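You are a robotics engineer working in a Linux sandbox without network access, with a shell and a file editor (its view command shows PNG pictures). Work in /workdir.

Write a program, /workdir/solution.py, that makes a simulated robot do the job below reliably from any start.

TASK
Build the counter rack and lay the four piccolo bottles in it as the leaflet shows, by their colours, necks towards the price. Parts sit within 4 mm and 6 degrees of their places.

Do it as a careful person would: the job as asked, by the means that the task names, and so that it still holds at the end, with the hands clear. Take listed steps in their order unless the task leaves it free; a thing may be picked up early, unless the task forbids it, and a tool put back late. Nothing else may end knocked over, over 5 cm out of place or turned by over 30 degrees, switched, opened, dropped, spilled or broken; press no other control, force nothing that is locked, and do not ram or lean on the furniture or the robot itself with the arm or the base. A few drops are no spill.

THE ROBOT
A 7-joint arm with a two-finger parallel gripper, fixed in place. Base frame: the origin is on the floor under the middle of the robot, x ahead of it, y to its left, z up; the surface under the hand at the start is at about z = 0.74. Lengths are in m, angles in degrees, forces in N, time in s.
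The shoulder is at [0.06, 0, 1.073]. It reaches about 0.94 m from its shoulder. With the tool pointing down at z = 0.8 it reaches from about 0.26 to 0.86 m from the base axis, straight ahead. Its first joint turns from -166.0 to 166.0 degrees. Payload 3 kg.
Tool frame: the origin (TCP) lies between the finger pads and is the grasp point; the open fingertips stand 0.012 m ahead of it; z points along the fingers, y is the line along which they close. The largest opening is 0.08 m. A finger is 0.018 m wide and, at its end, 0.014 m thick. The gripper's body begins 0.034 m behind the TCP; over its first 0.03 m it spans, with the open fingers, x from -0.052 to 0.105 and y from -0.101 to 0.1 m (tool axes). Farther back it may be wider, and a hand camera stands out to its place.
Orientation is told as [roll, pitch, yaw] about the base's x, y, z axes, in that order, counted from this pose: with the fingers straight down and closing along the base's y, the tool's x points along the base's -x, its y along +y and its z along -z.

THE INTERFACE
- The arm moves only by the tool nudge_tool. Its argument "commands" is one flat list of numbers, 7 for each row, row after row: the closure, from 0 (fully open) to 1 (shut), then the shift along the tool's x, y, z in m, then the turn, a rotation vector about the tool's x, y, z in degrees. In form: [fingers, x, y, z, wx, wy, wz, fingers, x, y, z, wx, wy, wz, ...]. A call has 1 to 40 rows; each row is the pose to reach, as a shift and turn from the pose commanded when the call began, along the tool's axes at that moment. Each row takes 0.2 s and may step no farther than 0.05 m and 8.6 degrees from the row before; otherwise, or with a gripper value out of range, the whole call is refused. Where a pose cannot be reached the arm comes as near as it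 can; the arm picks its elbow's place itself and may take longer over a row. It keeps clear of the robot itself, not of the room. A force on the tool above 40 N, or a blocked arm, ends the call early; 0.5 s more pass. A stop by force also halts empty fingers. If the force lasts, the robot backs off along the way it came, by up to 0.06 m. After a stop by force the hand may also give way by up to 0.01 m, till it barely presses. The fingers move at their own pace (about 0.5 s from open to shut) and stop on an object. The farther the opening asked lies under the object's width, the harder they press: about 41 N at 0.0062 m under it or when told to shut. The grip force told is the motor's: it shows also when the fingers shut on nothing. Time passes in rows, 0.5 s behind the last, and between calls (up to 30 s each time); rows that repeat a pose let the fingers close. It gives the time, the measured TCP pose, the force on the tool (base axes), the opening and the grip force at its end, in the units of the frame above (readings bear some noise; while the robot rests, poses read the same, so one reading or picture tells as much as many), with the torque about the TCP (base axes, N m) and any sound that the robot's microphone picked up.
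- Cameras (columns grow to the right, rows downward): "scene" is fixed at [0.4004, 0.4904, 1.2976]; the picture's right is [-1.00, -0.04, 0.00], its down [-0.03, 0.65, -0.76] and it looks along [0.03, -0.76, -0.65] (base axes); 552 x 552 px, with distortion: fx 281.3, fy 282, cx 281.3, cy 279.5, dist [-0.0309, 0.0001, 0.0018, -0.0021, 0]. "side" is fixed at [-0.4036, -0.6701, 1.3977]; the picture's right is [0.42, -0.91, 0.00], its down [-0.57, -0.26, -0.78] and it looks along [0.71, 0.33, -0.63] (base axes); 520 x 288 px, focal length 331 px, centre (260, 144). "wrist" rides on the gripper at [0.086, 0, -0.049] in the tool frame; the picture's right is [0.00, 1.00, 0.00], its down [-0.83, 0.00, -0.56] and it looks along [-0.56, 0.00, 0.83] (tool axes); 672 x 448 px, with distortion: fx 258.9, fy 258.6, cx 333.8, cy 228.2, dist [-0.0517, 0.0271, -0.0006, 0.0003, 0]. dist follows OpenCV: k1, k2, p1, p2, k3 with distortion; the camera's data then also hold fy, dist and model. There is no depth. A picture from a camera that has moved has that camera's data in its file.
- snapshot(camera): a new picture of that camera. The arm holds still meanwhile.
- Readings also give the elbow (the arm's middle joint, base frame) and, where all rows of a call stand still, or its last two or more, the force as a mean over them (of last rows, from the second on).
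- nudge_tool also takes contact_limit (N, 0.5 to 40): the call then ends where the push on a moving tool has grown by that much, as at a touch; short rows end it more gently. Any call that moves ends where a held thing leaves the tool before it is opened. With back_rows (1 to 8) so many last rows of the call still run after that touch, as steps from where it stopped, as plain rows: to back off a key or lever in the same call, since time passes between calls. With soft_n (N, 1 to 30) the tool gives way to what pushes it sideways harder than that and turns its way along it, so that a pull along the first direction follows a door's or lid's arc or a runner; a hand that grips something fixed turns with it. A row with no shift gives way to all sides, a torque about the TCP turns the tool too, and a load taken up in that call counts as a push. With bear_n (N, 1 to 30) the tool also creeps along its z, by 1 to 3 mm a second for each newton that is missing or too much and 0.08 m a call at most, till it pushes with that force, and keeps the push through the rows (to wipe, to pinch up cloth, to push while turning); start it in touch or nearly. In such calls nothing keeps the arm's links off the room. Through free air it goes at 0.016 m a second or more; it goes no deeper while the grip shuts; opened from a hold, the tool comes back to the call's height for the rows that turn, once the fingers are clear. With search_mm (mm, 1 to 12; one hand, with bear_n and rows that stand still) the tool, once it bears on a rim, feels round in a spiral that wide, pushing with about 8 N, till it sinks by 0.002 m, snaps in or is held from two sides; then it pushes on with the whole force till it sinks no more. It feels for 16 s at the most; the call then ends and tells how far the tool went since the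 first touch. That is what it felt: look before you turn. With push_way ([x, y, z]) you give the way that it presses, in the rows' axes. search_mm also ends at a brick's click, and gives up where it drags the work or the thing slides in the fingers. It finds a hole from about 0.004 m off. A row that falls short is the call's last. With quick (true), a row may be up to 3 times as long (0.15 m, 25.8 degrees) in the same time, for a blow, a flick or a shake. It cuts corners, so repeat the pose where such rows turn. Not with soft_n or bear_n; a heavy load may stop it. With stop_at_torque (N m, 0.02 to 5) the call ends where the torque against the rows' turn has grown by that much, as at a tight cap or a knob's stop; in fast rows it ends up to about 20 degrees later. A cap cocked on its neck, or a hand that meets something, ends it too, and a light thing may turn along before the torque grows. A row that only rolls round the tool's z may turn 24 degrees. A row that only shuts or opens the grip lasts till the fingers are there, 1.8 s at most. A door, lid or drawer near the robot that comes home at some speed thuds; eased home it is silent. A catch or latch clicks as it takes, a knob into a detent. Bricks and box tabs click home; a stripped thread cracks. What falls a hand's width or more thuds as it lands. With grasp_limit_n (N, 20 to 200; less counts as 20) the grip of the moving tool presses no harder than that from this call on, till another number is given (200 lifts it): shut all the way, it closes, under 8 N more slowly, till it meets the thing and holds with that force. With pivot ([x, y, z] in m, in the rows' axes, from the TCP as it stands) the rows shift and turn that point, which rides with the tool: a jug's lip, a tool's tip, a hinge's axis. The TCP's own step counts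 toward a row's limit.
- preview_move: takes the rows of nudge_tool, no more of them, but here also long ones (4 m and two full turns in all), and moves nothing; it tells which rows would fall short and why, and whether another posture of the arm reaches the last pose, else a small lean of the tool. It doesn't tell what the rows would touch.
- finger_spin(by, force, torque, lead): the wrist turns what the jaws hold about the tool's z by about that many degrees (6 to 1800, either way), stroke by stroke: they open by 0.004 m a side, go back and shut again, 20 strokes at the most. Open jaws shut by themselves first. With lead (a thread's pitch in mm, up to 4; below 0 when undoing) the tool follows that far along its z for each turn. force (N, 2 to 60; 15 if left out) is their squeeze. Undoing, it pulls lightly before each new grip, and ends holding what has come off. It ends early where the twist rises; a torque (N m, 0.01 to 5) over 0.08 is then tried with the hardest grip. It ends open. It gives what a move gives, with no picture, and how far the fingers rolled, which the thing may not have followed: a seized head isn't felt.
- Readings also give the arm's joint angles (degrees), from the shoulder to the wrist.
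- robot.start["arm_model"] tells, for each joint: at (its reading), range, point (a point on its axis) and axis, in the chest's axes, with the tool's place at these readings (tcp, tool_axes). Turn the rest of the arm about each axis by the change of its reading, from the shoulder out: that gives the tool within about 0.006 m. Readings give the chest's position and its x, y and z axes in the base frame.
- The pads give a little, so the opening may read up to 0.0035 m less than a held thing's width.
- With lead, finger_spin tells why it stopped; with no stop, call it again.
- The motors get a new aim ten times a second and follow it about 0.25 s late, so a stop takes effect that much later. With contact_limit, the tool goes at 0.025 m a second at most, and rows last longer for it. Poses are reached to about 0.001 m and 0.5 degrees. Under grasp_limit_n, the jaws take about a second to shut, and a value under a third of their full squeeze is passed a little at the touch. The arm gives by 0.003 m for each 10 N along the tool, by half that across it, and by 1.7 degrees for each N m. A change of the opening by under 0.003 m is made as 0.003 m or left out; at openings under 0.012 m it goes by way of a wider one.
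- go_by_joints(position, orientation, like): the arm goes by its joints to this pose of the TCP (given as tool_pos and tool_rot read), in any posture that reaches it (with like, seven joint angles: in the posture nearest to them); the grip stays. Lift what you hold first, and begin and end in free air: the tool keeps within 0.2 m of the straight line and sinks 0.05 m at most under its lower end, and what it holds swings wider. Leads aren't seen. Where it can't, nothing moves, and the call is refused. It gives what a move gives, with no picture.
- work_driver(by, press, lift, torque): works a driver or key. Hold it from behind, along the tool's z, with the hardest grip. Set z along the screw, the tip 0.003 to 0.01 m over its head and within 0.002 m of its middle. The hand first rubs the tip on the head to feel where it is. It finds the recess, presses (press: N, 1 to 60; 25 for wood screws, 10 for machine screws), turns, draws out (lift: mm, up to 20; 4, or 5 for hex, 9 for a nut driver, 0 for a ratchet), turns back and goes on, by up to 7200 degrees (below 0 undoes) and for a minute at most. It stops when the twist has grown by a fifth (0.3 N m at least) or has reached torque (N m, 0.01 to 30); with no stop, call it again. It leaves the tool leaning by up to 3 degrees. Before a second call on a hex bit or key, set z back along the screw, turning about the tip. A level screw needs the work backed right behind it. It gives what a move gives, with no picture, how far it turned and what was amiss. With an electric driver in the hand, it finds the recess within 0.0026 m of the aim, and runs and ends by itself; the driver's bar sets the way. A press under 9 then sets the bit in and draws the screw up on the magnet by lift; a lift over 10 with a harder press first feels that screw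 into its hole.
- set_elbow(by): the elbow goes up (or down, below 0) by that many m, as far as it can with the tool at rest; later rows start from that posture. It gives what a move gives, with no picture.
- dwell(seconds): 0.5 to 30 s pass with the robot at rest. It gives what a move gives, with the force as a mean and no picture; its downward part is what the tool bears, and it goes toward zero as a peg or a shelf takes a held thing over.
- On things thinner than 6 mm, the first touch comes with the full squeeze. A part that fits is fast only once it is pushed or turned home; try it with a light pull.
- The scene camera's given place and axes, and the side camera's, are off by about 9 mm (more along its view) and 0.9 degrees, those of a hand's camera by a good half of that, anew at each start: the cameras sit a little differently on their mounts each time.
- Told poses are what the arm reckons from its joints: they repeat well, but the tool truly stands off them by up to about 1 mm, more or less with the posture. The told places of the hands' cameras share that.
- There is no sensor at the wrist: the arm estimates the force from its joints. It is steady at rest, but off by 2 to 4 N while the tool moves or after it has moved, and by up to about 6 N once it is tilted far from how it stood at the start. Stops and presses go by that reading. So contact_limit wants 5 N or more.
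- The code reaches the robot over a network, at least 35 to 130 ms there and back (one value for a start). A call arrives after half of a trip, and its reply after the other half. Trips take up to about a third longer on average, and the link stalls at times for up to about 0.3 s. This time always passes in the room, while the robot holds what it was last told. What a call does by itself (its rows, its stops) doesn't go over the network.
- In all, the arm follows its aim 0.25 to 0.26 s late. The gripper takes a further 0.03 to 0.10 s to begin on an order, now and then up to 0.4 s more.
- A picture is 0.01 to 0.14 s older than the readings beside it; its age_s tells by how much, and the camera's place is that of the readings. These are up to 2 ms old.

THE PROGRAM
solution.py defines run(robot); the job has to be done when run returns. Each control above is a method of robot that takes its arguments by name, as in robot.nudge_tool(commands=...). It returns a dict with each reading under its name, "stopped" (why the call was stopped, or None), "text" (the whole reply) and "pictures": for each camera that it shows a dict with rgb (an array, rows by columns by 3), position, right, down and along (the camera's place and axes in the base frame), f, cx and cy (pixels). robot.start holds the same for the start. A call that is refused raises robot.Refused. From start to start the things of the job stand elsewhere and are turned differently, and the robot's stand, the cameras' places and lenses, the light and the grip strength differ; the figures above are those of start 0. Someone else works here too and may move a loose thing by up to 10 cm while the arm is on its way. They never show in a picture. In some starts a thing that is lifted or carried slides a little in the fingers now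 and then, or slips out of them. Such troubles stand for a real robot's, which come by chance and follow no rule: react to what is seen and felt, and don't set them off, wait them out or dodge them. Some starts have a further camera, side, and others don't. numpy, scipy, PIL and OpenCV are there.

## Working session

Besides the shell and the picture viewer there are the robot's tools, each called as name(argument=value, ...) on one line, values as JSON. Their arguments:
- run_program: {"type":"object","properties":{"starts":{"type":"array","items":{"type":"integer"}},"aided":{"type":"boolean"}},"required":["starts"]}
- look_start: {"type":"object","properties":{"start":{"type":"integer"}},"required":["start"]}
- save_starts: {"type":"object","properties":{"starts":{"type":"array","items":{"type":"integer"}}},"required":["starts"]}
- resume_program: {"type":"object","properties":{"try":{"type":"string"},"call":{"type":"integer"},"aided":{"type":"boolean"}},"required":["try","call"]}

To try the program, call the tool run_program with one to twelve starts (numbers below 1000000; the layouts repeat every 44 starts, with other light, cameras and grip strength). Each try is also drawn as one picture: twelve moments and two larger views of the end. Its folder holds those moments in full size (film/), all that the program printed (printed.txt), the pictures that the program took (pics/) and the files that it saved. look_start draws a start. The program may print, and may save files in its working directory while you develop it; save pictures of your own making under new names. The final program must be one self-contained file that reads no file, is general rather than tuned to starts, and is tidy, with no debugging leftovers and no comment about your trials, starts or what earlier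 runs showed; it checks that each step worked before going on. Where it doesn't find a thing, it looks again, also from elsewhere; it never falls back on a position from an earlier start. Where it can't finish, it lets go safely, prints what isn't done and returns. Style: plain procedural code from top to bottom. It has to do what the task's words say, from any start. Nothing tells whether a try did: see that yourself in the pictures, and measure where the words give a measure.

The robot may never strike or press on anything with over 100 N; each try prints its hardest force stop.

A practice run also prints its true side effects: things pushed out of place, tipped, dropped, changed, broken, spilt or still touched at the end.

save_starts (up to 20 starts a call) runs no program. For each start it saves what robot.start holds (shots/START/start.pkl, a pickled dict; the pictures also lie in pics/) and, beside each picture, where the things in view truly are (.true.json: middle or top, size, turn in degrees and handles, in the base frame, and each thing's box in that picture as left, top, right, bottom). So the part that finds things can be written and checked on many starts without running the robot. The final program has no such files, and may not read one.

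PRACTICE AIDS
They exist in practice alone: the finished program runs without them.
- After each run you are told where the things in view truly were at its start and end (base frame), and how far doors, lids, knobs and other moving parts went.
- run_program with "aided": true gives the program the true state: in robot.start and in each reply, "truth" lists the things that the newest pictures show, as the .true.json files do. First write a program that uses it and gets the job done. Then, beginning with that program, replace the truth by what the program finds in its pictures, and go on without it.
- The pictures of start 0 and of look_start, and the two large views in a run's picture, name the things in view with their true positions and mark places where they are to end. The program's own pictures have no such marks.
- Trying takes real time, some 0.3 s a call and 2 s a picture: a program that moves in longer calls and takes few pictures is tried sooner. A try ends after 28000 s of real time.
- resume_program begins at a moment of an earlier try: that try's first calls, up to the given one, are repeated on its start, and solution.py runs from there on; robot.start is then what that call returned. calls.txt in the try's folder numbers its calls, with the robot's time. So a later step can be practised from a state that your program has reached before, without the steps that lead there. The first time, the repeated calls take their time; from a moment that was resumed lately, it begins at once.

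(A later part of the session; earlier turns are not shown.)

run_program(starts=[528,529,530,531,532,533,534,535,536,537,538,539])

```text
start 528: the program ran to its end; ended at 543 s after 332 calls; force stops 0; side effects: none; picture: runs/075_start528/film.png
truly, at the start (base frame, m): rack plinth middle [0.346, -0.327, 0.767], turned 111.0 degrees; rack post middle [0.233, -0.574, 0.798], turned -138.0 degrees; rack post middle [0.189, -0.615, 0.798], turned -138.0 degrees; rack post middle [0.144, -0.655, 0.798], turned -138.0 degrees; rack post middle [0.1, -0.696, 0.798], turned -138.0 degrees; low cradle rail middle [0.106, -0.568, 0.762], turned -138.0 degrees; tall cradle rail middle [0.045, -0.502, 0.768], turned -138.0 degrees; piccolo bottle middle [0.574, -0.054, 0.775], turned -45.0 degrees; piccolo bottle middle [0.522, -0.001, 0.775], turned -45.0 degrees; piccolo bottle middle [0.627, -0.106, 0.775], turned -45.0 degrees; piccolo bottle middle [0.679, -0.159, 0.775], turned -45.0 degrees; parts board middle [0.099, -0.561, 0.754], turned -138.0 degrees; leaflet middle [0.487, -0.63, 0.873], turned -125.0 degrees
truly, at the end (base frame, m): rack plinth middle [0.346, -0.327, 0.767], turned 111.0 degrees; rack post middle [0.435, -0.4, 0.807], turned -103.0 degrees; rack post middle [0.328, -0.441, 0.807], turned -113.0 degrees; rack post middle [0.364, -0.214, 0.807], turned -79.0 degrees; rack post middle [0.257, -0.254, 0.807], turned -135.0 degrees; low cradle rail middle [0.293, -0.347, 0.849], turned -69.0 degrees; tall cradle rail middle [0.4, -0.307, 0.855], turned -69.0 degrees; piccolo bottle middle [0.33, -0.291, 0.876], turned 111.0 degrees; piccolo bottle middle [0.329, -0.291, 0.796], turned 111.0 degrees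; piccolo bottle middle [0.358, -0.365, 0.876], turned 111.0 degrees; piccolo bottle middle [0.357, -0.366, 0.796], turned 111.0 degrees; leaflet middle [0.487, -0.63, 0.873], turned -125.0 degrees; parts board middle [0.099, -0.561, 0.754], turned -138.0 degrees

start 529: the program ran to its end; ended at 432 s after 303 calls; force stops 0; side effects: none; picture: runs/075_start529/film.png
truly, at the start (base frame, m): rack plinth middle [0.376, 0.492, 0.767], turned 26.0 degrees; rack post middle [0.616, 0.401, 0.798], turned -43.0 degrees; rack post middle [0.66, 0.361, 0.798], turned -43.0 degrees; rack post middle [0.704, 0.32, 0.798], turned -43.0 degrees; rack post middle [0.748, 0.279, 0.798], turned -43.0 degrees; low cradle rail middle [0.649, 0.308, 0.762], turned -44.0 degrees; tall cradle rail middle [0.56, 0.208, 0.768], turned -43.0 degrees; piccolo bottle middle [0.151, 0.688, 0.775], turned 38.0 degrees; piccolo bottle middle [0.092, 0.642, 0.775], turned 38.0 degrees; piccolo bottle middle [0.209, 0.733, 0.775], turned 38.0 degrees; piccolo bottle middle [0.268, 0.778, 0.775], turned 38.0 degrees; parts board middle [0.18, 0.708, 0.747], turned -52.0 degrees
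truly, at the end (base frame, m): rack plinth middle [0.376, 0.492, 0.767], turned 26.0 degrees; rack post middle [0.441, 0.587, 0.807], turned -8.0 degrees; rack post middle [0.491, 0.484, 0.807], turned 13.0 degrees; rack post middle [0.311, 0.397, 0.807], turned -12.0 degrees; rack post middle [0.262, 0.5, 0.807], turned -9.0 degrees; low cradle rail middle [0.351, 0.543, 0.849], turned 26.0 degrees; tall cradle rail middle [0.401, 0.441, 0.855], turned 26.0 degrees; piccolo bottle middle [0.339, 0.478, 0.796], turned 26.0 degrees; piccolo bottle middle [0.411, 0.512, 0.796], turned 26.0 degrees; piccolo bottle middle [0.339, 0.478, 0.876], turned 26.0 degrees; piccolo bottle middle [0.41, 0.514, 0.876], turned 26.0 degrees; leaflet middle [0.546, 0.787, 0.873], turned -37.0 degrees; parts board middle [0.614, 0.267, 0.754], turned -43.0 degrees

start 530: the program ran to its end; ended at 535 s after 337 calls; force stops 0; side effects: none; picture: runs/075_start530/film.png
truly, at the start (base frame, m): rack plinth middle [0.432, 0.426, 0.767], turned 122.0 degrees; rack post middle [0.636, 0.317, 0.798], turned -47.0 degrees; rack post middle [0.677, 0.273, 0.798], turned -47.0 degrees; rack post middle [0.718, 0.229, 0.798], turned -47.0 degrees; rack post middle [0.76, 0.186, 0.798], turned -47.0 degrees; low cradle rail middle [0.635, 0.169, 0.762], turned -60.0 degrees; tall cradle rail middle [0.567, 0.128, 0.768], turned -47.0 degrees; piccolo bottle middle [0.168, 0.601, 0.775], turned 49.0 degrees; piccolo bottle middle [0.119, 0.545, 0.775], turned 49.0 degrees; piccolo bottle middle [0.217, 0.656, 0.775], turned 49.0 degrees; piccolo bottle middle [0.266, 0.712, 0.775], turned 49.0 degrees; parts board middle [0.193, 0.626, 0.747], turned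 -41.0 degrees
truly, at the end (base frame, m): rack plinth middle [0.432, 0.426, 0.767], turned 122.0 degrees; rack post middle [0.427, 0.541, 0.807], turned 2.0 degrees; rack post middle [0.533, 0.37, 0.807], turned -39.0 degrees; rack post middle [0.436, 0.311, 0.807], turned 11.0 degrees; rack post middle [0.331, 0.482, 0.807], turned 31.0 degrees; low cradle rail middle [0.383, 0.396, 0.849], turned 122.0 degrees; tall cradle rail middle [0.48, 0.456, 0.855], turned 121.0 degrees; piccolo bottle middle [0.408, 0.458, 0.876], turned 122.0 degrees; piccolo bottle middle [0.45, 0.39, 0.876], turned 122.0 degrees; piccolo bottle middle [0.408, 0.458, 0.796], turned 122.0 degrees; piccolo bottle middle [0.449, 0.39, 0.796], turned 122.0 degrees; leaflet middle [0.606, 0.647, 0.873], turned -52.0 degrees; parts board middle [0.625, 0.183, 0.754], turned -47.0 degrees

start 531: the program ran to its end; ended at 628 s after 407 calls; force stops 0; side effects: none; picture: runs/075_start531/film.png
truly, at the start (base frame, m): rack plinth middle [0.518, 0.428, 0.767], turned -147.0 degrees; rack post middle [0.709, 0.34, 0.798], turned -47.0 degrees; rack post middle [0.75, 0.296, 0.798], turned -47.0 degrees; rack post middle [0.791, 0.252, 0.798], turned -47.0 degrees; rack post middle [0.833, 0.209, 0.798], turned -47.0 degrees; low cradle rail middle [0.705, 0.213, 0.762], turned -47.0 degrees; tall cradle rail middle [0.64, 0.151, 0.768], turned -47.0 degrees; piccolo bottle middle [0.261, 0.591, 0.775], turned 39.0 degrees; piccolo bottle middle [0.203, 0.544, 0.775], turned 39.0 degrees; piccolo bottle middle [0.318, 0.638, 0.775], turned 39.0 degrees; piccolo bottle middle [0.375, 0.684, 0.775], turned 39.0 degrees; parts board middle [0.698, 0.206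, 0.754], turned -47.0 degrees
truly, at the end (base frame, m): rack plinth middle [0.518, 0.428, 0.767], turned -147.0 degrees; rack post middle [0.57, 0.53, 0.807], turned 5.0 degrees; rack post middle [0.633, 0.435, 0.807], turned -6.0 degrees; rack post middle [0.403, 0.421, 0.807], turned 12.0 degrees; rack post middle [0.466, 0.325, 0.807], turned -29.0 degrees; low cradle rail middle [0.55, 0.38, 0.849], turned 33.0 degrees; tall cradle rail middle [0.487, 0.476, 0.855], turned 33.0 degrees; piccolo bottle middle [0.486, 0.404, 0.876], turned -147.0 degrees; piccolo bottle middle [0.553, 0.448, 0.876], turned -147.0 degrees; piccolo bottle middle [0.486, 0.403, 0.796], turned -147.0 degrees; piccolo bottle middle [0.553, 0.447, 0.796], turned -147.0 degrees; leaflet middle [0.659, 0.665, 0.873], turned -47.0 degrees; parts board middle [0.698, 0.206, 0.754], turned -47.0 degrees

start 532: the program ran to its end; ended at 724 s after 453 calls; force stops 0; side effects: none; picture: runs/075_start532/film.png
truly, at the start (base frame, m): rack plinth middle [0.369, 0.429, 0.767], turned -20.0 degrees; rack post middle [0.582, 0.347, 0.798], turned -40.0 degrees; rack post middle [0.628, 0.308, 0.798], turned -40.0 degrees; rack post middle [0.674, 0.27, 0.798], turned -40.0 degrees; rack post middle [0.721, 0.232, 0.798], turned -40.0 degrees; low cradle rail middle [0.576, 0.219, 0.762], turned 138.0 degrees; tall cradle rail middle [0.536, 0.151, 0.768], turned -40.0 degrees; piccolo bottle middle [0.117, 0.637, 0.775], turned 37.0 degrees; piccolo bottle middle [0.058, 0.593, 0.775], turned 37.0 degrees; piccolo bottle middle [0.176, 0.682, 0.775], turned 37.0 degrees; piccolo bottle middle [0.236, 0.726, 0.775], turned 37.0 degrees; parts board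 middle [0.587, 0.212, 0.754], turned -40.0 degrees; leaflet middle [0.664, 0.615, 0.873], turned -59.0 degrees
truly, at the end (base frame, m): rack plinth middle [0.369, 0.429, 0.767], turned -20.0 degrees; rack post middle [0.482, 0.449, 0.807], turned -48.0 degrees; rack post middle [0.444, 0.342, 0.807], turned 2.0 degrees; rack post middle [0.256, 0.41, 0.807], turned -34.0 degrees; rack post middle [0.294, 0.517, 0.807], turned 14.0 degrees; low cradle rail middle [0.388, 0.482, 0.849], turned 160.0 degrees; tall cradle rail middle [0.35, 0.376, 0.855], turned -20.0 degrees; piccolo bottle middle [0.333, 0.446, 0.796], turned -20.0 degrees; piccolo bottle middle [0.408, 0.419, 0.796], turned -20.0 degrees; piccolo bottle middle [0.333, 0.447, 0.876], turned -20.0 degrees; piccolo bottle middle [0.408, 0.419, 0.876], turned -20.0 degrees; leaflet middle [0.664, 0.615, 0.873], turned -59.0 degrees; parts board middle [0.59, 0.214, 0.754], turned -40.0 degrees

start 533: the program ran to its end; ended at 444 s after 303 calls; force stops 0; side effects: none; picture: runs/075_start533/film.png
truly, at the start (base frame, m): rack plinth middle [0.398, 0.39, 0.767], turned 78.0 degrees; rack post middle [0.619, 0.301, 0.798], turned -44.0 degrees; rack post middle [0.663, 0.259, 0.798], turned -44.0 degrees; rack post middle [0.706, 0.218, 0.798], turned -44.0 degrees; rack post middle [0.749, 0.176, 0.798], turned -44.0 degrees; low cradle rail middle [0.616, 0.184, 0.762], turned -63.0 degrees; tall cradle rail middle [0.56, 0.108, 0.768], turned -44.0 degrees; piccolo bottle middle [0.188, 0.61, 0.775], turned 46.0 degrees; piccolo bottle middle [0.137, 0.556, 0.775], turned 46.0 degrees; piccolo bottle middle [0.239, 0.663, 0.775], turned 46.0 degrees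; piccolo bottle middle [0.29, 0.716, 0.775], turned 46.0 degrees; parts board middle [0.214, 0.634, 0.747], turned -44.0 degrees
truly, at the end (base frame, m): rack plinth middle [0.399, 0.388, 0.767], turned 78.0 degrees; rack post middle [0.475, 0.474, 0.807], turned 6.0 degrees; rack post middle [0.364, 0.498, 0.807], turned 11.0 degrees; rack post middle [0.433, 0.279, 0.807], turned -30.0 degrees; rack post middle [0.322, 0.303, 0.807], turned 0.0 degrees; low cradle rail middle [0.344, 0.4, 0.849], turned -102.0 degrees; tall cradle rail middle [0.454, 0.376, 0.855], turned 78.0 degrees; piccolo bottle middle [0.387, 0.35, 0.796], turned 78.0 degrees; piccolo bottle middle [0.403, 0.428, 0.796], turned 78.0 degrees; piccolo bottle middle [0.388, 0.35, 0.876], turned 78.0 degrees; piccolo bottle middle [0.404, 0.428, 0.876], turned 78.0 degrees; parts board middle [0.615, 0.166, 0.754], turned -44.0 degrees; leaflet middle [0.644, 0.658, 0.873], turned -51.0 degrees

start 534: the program ran to its end; ended at 446 s after 307 calls; force stops 0; side effects: none; picture: runs/075_start534/film.png
truly, at the start (base frame, m): rack plinth middle [0.437, 0.395, 0.767], turned -150.0 degrees; rack post middle [0.691, 0.348, 0.798], turned -47.0 degrees; rack post middle [0.732, 0.305, 0.798], turned -47.0 degrees; rack post middle [0.774, 0.261, 0.798], turned -47.0 degrees; rack post middle [0.815, 0.218, 0.798], turned -47.0 degrees; low cradle rail middle [0.688, 0.221, 0.762], turned -47.0 degrees; tall cradle rail middle [0.622, 0.159, 0.768], turned -47.0 degrees; piccolo bottle middle [0.225, 0.597, 0.775], turned 47.0 degrees; piccolo bottle middle [0.175, 0.543, 0.775], turned 47.0 degrees; piccolo bottle middle [0.276, 0.651, 0.775], turned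 47.0 degrees; piccolo bottle middle [0.327, 0.705, 0.775], turned 47.0 degrees; parts board middle [0.251, 0.621, 0.747], turned -43.0 degrees
truly, at the end (base frame, m): rack plinth middle [0.437, 0.396, 0.767], turned -150.0 degrees; rack post middle [0.495, 0.494, 0.807], turned -31.0 degrees; rack post middle [0.322, 0.395, 0.807], turned -26.0 degrees; rack post middle [0.552, 0.396, 0.807], turned -7.0 degrees; rack post middle [0.378, 0.296, 0.807], turned -18.0 degrees; low cradle rail middle [0.465, 0.347, 0.849], turned 30.0 degrees; tall cradle rail middle [0.408, 0.445, 0.855], turned 30.0 degrees; piccolo bottle middle [0.473, 0.413, 0.796], turned -150.0 degrees; piccolo bottle middle [0.404, 0.372, 0.796], turned -150.0 degrees; piccolo bottle middle [0.473, 0.413, 0.876], turned -150.0 degrees; piccolo bottle middle [0.404, 0.373, 0.876], turned -150.0 degrees; leaflet middle [0.712, 0.588, 0.873], turned -42.0 degrees; parts board middle [0.68, 0.214, 0.754], turned -47.0 degrees

start 535: the program ran to its end; ended at 465 s after 305 calls; force stops 0; side effects: none; picture: runs/075_start535/film.png
truly, at the start (base frame, m): rack plinth middle [0.517, 0.099, 0.767], turned 144.0 degrees; rack post middle [0.635, -0.148, 0.798], turned -100.0 degrees; rack post middle [0.625, -0.207, 0.798], turned -100.0 degrees; rack post middle [0.615, -0.266, 0.798], turned -100.0 degrees; rack post middle [0.605, -0.325, 0.798], turned -100.0 degrees; low cradle rail middle [0.531, -0.221, 0.762], turned -100.0 degrees; tall cradle rail middle [0.443, -0.206, 0.768], turned -100.0 degrees; piccolo bottle middle [0.502, 0.478, 0.775], turned 4.0 degrees; piccolo bottle middle [0.429, 0.473, 0.775], turned 4.0 degrees; piccolo bottle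 middle [0.576, 0.483, 0.775], turned 4.0 degrees; piccolo bottle middle [0.65, 0.489, 0.775], turned 4.0 degrees; parts board middle [0.538, 0.479, 0.747], turned -86.0 degrees
truly, at the end (base frame, m): rack plinth middle [0.517, 0.099, 0.767], turned 144.0 degrees; rack post middle [0.632, 0.087, 0.807], turned -91.0 degrees; rack post middle [0.565, -0.005, 0.807], turned -85.0 degrees; rack post middle [0.469, 0.204, 0.807], turned -50.0 degrees; rack post middle [0.403, 0.112, 0.807], turned -89.0 degrees; low cradle rail middle [0.484, 0.054, 0.849], turned -36.0 degrees; tall cradle rail middle [0.551, 0.145, 0.855], turned -36.0 degrees; piccolo bottle middle [0.548, 0.074, 0.796], turned 144.0 degrees; piccolo bottle middle [0.482, 0.12, 0.796], turned 144.0 degrees; piccolo bottle middle [0.548, 0.074, 0.876], turned 144.0 degrees; piccolo bottle middle [0.483, 0.12, 0.876], turned 144.0 degrees; leaflet middle [0.842, 0.143, 0.873], turned -89.0 degrees; parts board middle [0.521, -0.22, 0.754], turned -100.0 degrees

start 536: the program ran to its end; ended at 1006 s after 537 calls; force stops 0; side effects: none; picture: runs/075_start536/film.png
truly, at the start (base frame, m): rack plinth middle [0.332, 0.383, 0.767], turned 174.0 degrees; rack post middle [0.635, 0.286, 0.798], turned -49.0 degrees; rack post middle [0.674, 0.241, 0.798], turned -49.0 degrees; rack post middle [0.714, 0.196, 0.798], turned -49.0 degrees; rack post middle [0.754, 0.151, 0.798], turned -49.0 degrees; low cradle rail middle [0.627, 0.159, 0.762], turned -49.0 degrees; tall cradle rail middle [0.559, 0.099, 0.768], turned -49.0 degrees; piccolo bottle middle [0.061, 0.599, 0.775], turned 47.0 degrees; piccolo bottle middle [0.011, 0.545, 0.775], turned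 47.0 degrees; piccolo bottle middle [0.112, 0.653, 0.775], turned 47.0 degrees; piccolo bottle middle [0.162, 0.707, 0.775], turned 47.0 degrees; parts board middle [0.087, 0.623, 0.747], turned -43.0 degrees
truly, at the end (base frame, m): rack plinth middle [0.332, 0.383, 0.767], turned 175.0 degrees; rack post middle [0.437, 0.43, 0.807], turned -36.0 degrees; rack post middle [0.426, 0.317, 0.807], turned -31.0 degrees; rack post middle [0.237, 0.45, 0.807], turned 5.0 degrees; rack post middle [0.227, 0.336, 0.807], turned 142.0 degrees; low cradle rail middle [0.326, 0.327, 0.849], turned -5.0 degrees; tall cradle rail middle [0.337, 0.44, 0.855], turned -5.0 degrees; piccolo bottle middle [0.292, 0.384, 0.876], turned 175.0 degrees; piccolo bottle middle [0.371, 0.376, 0.876], turned 175.0 degrees; piccolo bottle middle [0.291, 0.384, 0.796], turned 175.0 degrees; piccolo bottle middle [0.371, 0.376, 0.796], turned 175.0 degrees; leaflet middle [0.524, 0.647, 0.873], turned -46.0 degrees; parts board middle [0.619, 0.152, 0.754], turned -48.0 degrees

start 537: the program ran to its end; ended at 490 s after 323 calls; force stops 0; side effects: none; picture: runs/075_start537/film.png
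truly, at the start (base frame, m): rack plinth middle [0.441, 0.424, 0.767], turned -130.0 degrees; rack post middle [0.651, 0.292, 0.798], turned -46.0 degrees; rack post middle [0.693, 0.249, 0.798], turned -46.0 degrees; rack post middle [0.735, 0.206, 0.798], turned -46.0 degrees; rack post middle [0.777, 0.163, 0.798], turned -46.0 degrees; low cradle rail middle [0.65, 0.165, 0.762], turned -46.0 degrees; tall cradle rail middle [0.575, 0.113, 0.768], turned 157.0 degrees; piccolo bottle middle [0.17, 0.597, 0.775], turned 49.0 degrees; piccolo bottle middle [0.121, 0.542, 0.775], turned 49.0 degrees; piccolo bottle middle [0.219, 0.653, 0.775], turned 49.0 degrees; piccolo bottle middle [0.268, 0.708, 0.775], turned 49.0 degrees; parts board middle [0.643, 0.158, 0.754], turned -46.0 degrees
truly, at the end (base frame, m): rack plinth middle [0.441, 0.425, 0.767], turned -130.0 degrees; rack post middle [0.549, 0.464, 0.807], turned -6.0 degrees; rack post middle [0.462, 0.538, 0.807], turned -3.0 degrees; rack post middle [0.333, 0.385, 0.807], turned -14.0 degrees; rack post middle [0.42, 0.312, 0.807], turned 16.0 degrees; low cradle rail middle [0.485, 0.388, 0.849], turned 50.0 degrees; tall cradle rail middle [0.398, 0.462, 0.855], turned -130.0 degrees; piccolo bottle middle [0.418, 0.393, 0.876], turned -130.0 degrees; piccolo bottle middle [0.47, 0.453, 0.876], turned -130.0 degrees; piccolo bottle middle [0.418, 0.392, 0.796], turned -130.0 degrees; piccolo bottle middle [0.471, 0.452, 0.796], turned -130.0 degrees; leaflet middle [0.72, 0.54, 0.873], turned -49.0 degrees; parts board middle [0.643, 0.158, 0.754], turned -46.0 degrees

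start 538: the program ran to its end; ended at 418 s after 299 calls; force stops 0; side effects: none; picture: runs/075_start538/film.png
truly, at the start (base frame, m): rack plinth middle [0.366, 0.414, 0.767], turned 10.0 degrees; rack post middle [0.635, 0.353, 0.798], turned -45.0 degrees; rack post middle [0.677, 0.311, 0.798], turned -45.0 degrees; rack post middle [0.72, 0.268, 0.798], turned -45.0 degrees; rack post middle [0.763, 0.226, 0.798], turned -45.0 degrees; low cradle rail middle [0.636, 0.225, 0.762], turned -45.0 degrees; tall cradle rail middle [0.572, 0.161, 0.768], turned -45.0 degrees; piccolo bottle middle [0.149, 0.626, 0.775], turned 41.0 degrees; piccolo bottle middle [0.093, 0.578, 0.775], turned 41.0 degrees; piccolo bottle middle [0.204, 0.675, 0.775], turned 41.0 degrees; piccolo bottle middle [0.259, 0.724, 0.775], turned 41.0 degrees; parts board middle [0.176, 0.648, 0.747], turned -49.0 degrees
truly, at the end (base frame, m): rack plinth middle [0.366, 0.414, 0.767], turned 10.0 degrees; rack post middle [0.455, 0.487, 0.807], turned -6.0 degrees; rack post middle [0.474, 0.375, 0.807], turned -1.0 degrees; rack post middle [0.277, 0.341, 0.807], turned -11.0 degrees; rack post middle [0.258, 0.453, 0.807], turned -22.0 degrees; low cradle rail middle [0.357, 0.47, 0.849], turned 10.0 degrees; tall cradle rail middle [0.376, 0.358, 0.855], turned 10.0 degrees; piccolo bottle middle [0.326, 0.411, 0.796], turned 10.0 degrees; piccolo bottle middle [0.405, 0.425, 0.796], turned 10.0 degrees; piccolo bottle middle [0.326, 0.41, 0.876], turned 10.0 degrees; piccolo bottle middle [0.405, 0.424, 0.876], turned 10.0 degrees; leaflet middle [0.605, 0.666, 0.873], turned -46.0 degrees; parts board middle [0.629, 0.218, 0.754], turned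 -45.0 degrees

start 539: the program ran to its end; ended at 431 s after 298 calls; force stops 0; side effects: none; picture: runs/075_start539/film.png
truly, at the start (base frame, m): rack plinth middle [0.364, 0.344, 0.767], turned -3.0 degrees; rack post middle [0.619, 0.243, 0.798], turned -36.0 degrees; rack post middle [0.668, 0.208, 0.798], turned -36.0 degrees; rack post middle [0.716, 0.172, 0.798], turned -36.0 degrees; rack post middle [0.765, 0.137, 0.798], turned -36.0 degrees; low cradle rail middle [0.611, 0.092, 0.762], turned -42.0 degrees; tall cradle rail middle [0.586, 0.045, 0.768], turned -36.0 degrees; piccolo bottle middle [0.11, 0.577, 0.775], turned 56.0 degrees; piccolo bottle middle [0.068, 0.516, 0.775], turned 56.0 degrees; piccolo bottle middle [0.151, 0.638, 0.775], turned 56.0 degrees; piccolo bottle middle [0.193, 0.699, 0.775], turned 56.0 degrees; parts board middle [0.633, 0.109, 0.754], turned -36.0 degrees
truly, at the end (base frame, m): rack plinth middle [0.364, 0.344, 0.767], turned -3.0 degrees; rack post middle [0.467, 0.395, 0.807], turned -33.0 degrees; rack post middle [0.46, 0.282, 0.807], turned -14.0 degrees; rack post middle [0.261, 0.293, 0.807], turned 6.0 degrees; rack post middle [0.267, 0.407, 0.807], turned -35.0 degrees; low cradle rail middle [0.367, 0.4, 0.849], turned -3.0 degrees; tall cradle rail middle [0.36, 0.288, 0.855], turned -3.0 degrees; piccolo bottle middle [0.404, 0.346, 0.876], turned -4.0 degrees; piccolo bottle middle [0.404, 0.345, 0.796], turned -3.0 degrees; piccolo bottle middle [0.324, 0.351, 0.876], turned -4.0 degrees; piccolo bottle middle [0.324, 0.352, 0.796], turned -3.0 degrees; leaflet middle [0.629, 0.565, 0.873], turned -43.0 degrees; parts board middle [0.633, 0.109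, 0.754], turned -36.0 degrees
```

```bash
cd /workdir && export OMP_NUM_THREADS=1 && python tmp/ev.py <<'EOF' | cut -c1-12 | tr '\n' ';'
528 346 -327 111 435 -400 328 -441 364 -214 257 -254 293 -347 400 -307 330 -291 329 -291 358 -365 357 -366
529 376 492 26 441 587 491 484 311 397 262 500 351 543 401 441 339 478 411 512 339 478 410 514
530 432 426 122 427 541 533 370 436 311 331 482 383 396 480 456 408 458 450 390 408 458 449 390
531 518 428 -147 570 530 633 435 403 421 466 325 550 380 487 476 486 404 553 448 486 403 553 447
532 369 429 -20 482 449 444 342 256 410 294 517 388 482 350 376 333 446 408 419 333 447 408 419
533 399 388 78 475 474 364 498 433 279 322 303 344 400 454 376 387 350 403 428 388 350 404 428
534 437 396 -150 495 494 322 395 552 396 378 296 465 347 408 445 473 413 404 372 473 413 404 373
535 517 99 144 632 87 565 -5 469 204 403 112 484 54 551 145 548 74 482 120 548 74 483 120
536 332 383 175 437 430 426 317 237 450 227 336 326 327 337 440 292 384 371 376 291 384 371 376
537 441 425 -130 549 464 462 538 333 385 420 312 485 388 398 462 418 393 470 453 418 392 471 452
538 366 414 10 455 487 474 375 277 341 258 453 357 470 376 358 326 411 405 425 326 410 405 424
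539 364 344 -3 467 395 460 282 261 293 267 407 367 400 360 288 404 346 404 345 324 351 324 352
EOF
python tmp/ends.py tmp/ends75.png runs/075_start*; cat runs/075_start*/printed.txt; python - <<'EOF'
import glob,json
for d in sorted(glob.glob('runs/075_start*')):
    fs=sorted(glob.glob(d+'/pics/*wrist.json'))
    print(d[-3:],len(fs),[i for i,f in enumerate(fs) if json.load(open(f))['position'][2]>1.12 and i>11])
EOF
```

```text
528 max 2.1 ;529 max 1.4 ;530 max 1.4 ;531 max 1.7 ;532 max 0.9 ;533 max 1.3 ;534 max 1.4 ;535 max 2.0 ;536 max 1.7 ;537 max 1.6 ;538 max 1.0 ;539 max 1.9 ;528 77 [47, 62]
529 71 []
530 82 [47, 65, 66, 67]
531 91 [69, 75, 76]
532 99 [52, 53, 54, 56, 58, 60, 65]
533 72 []
534 70 []
535 70 []
536 123 [45, 46, 48, 49, 50, 61, 79, 80, 81, 82, 83, 87, 88, 89, 95, 99, 102]
537 77 [50]
538 71 []
539 72 []
```

View /workdir/tmp/ends75.png

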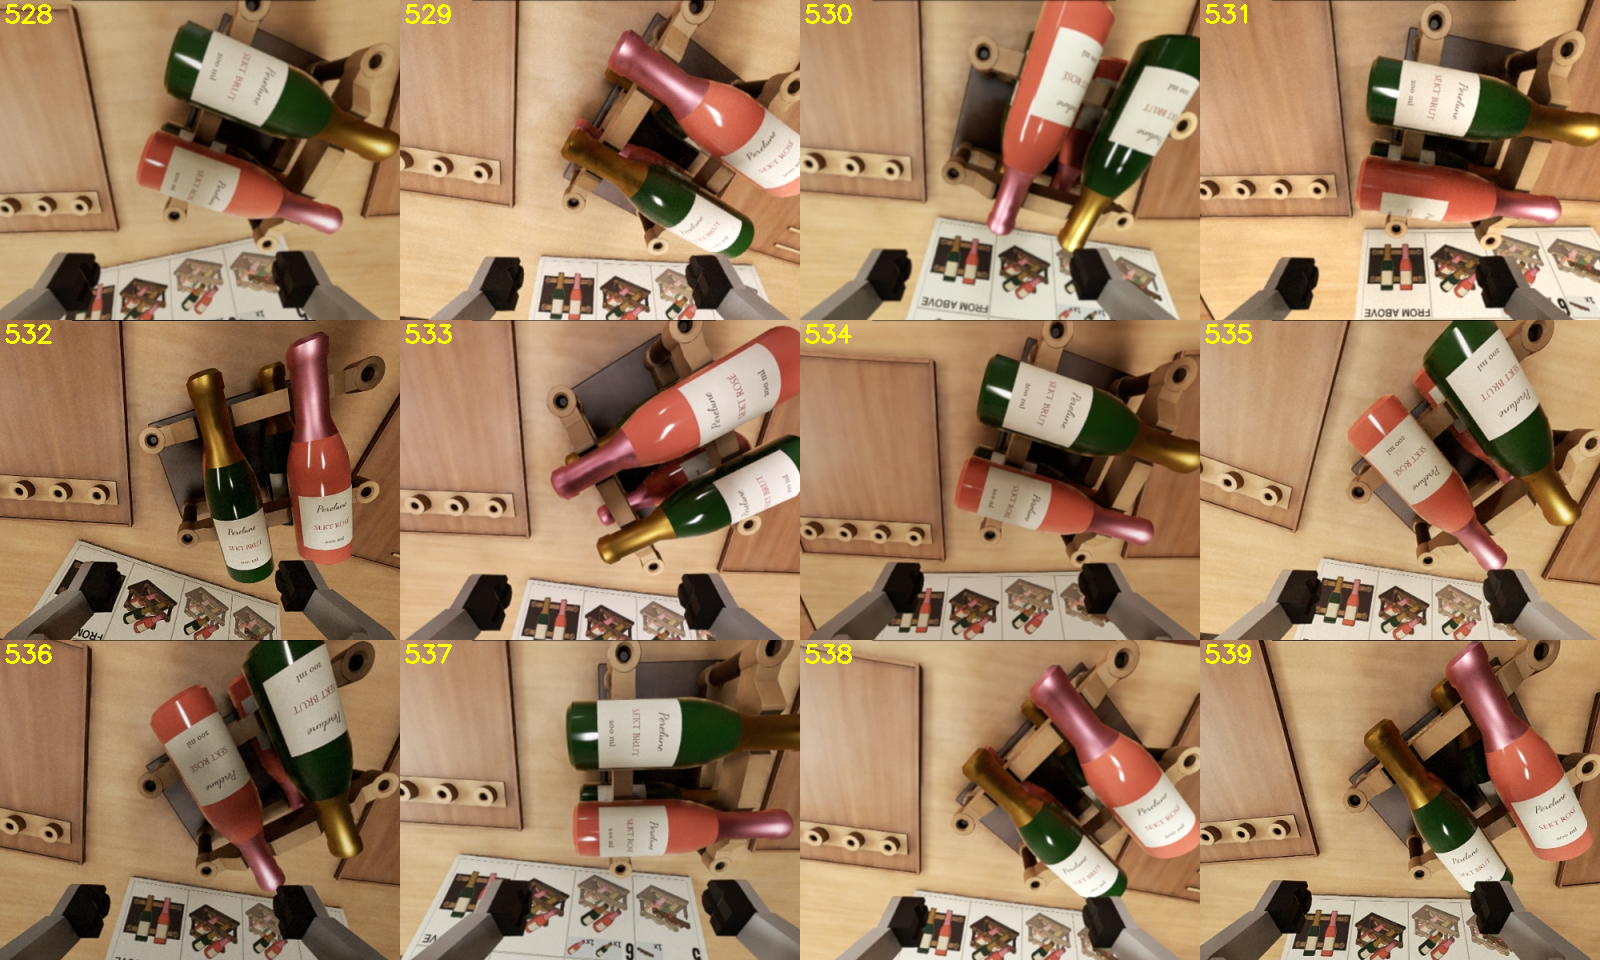

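```bash
cd /workdir && export OMP_NUM_THREADS=1 && i=0; for a in "528 42 51" "528 57 66" "530 41 50" "530 60 69" "531 63 72" "531 72 81" "532 48 57" "536 40 49" "536 74 83" "537 44 53"; do set -- $a; i=$((i+1)); python tmp/mont.py tmp/a$i.png runs/075_start$1 $2 $3; done; python -c "
import cv2,numpy as np
cv2.imwrite('tmp/m75.png',np.vstack([cv2.imread(f'tmp/a{i}.png') for i in range(1,11)]))"
```

```text
(no output)
```

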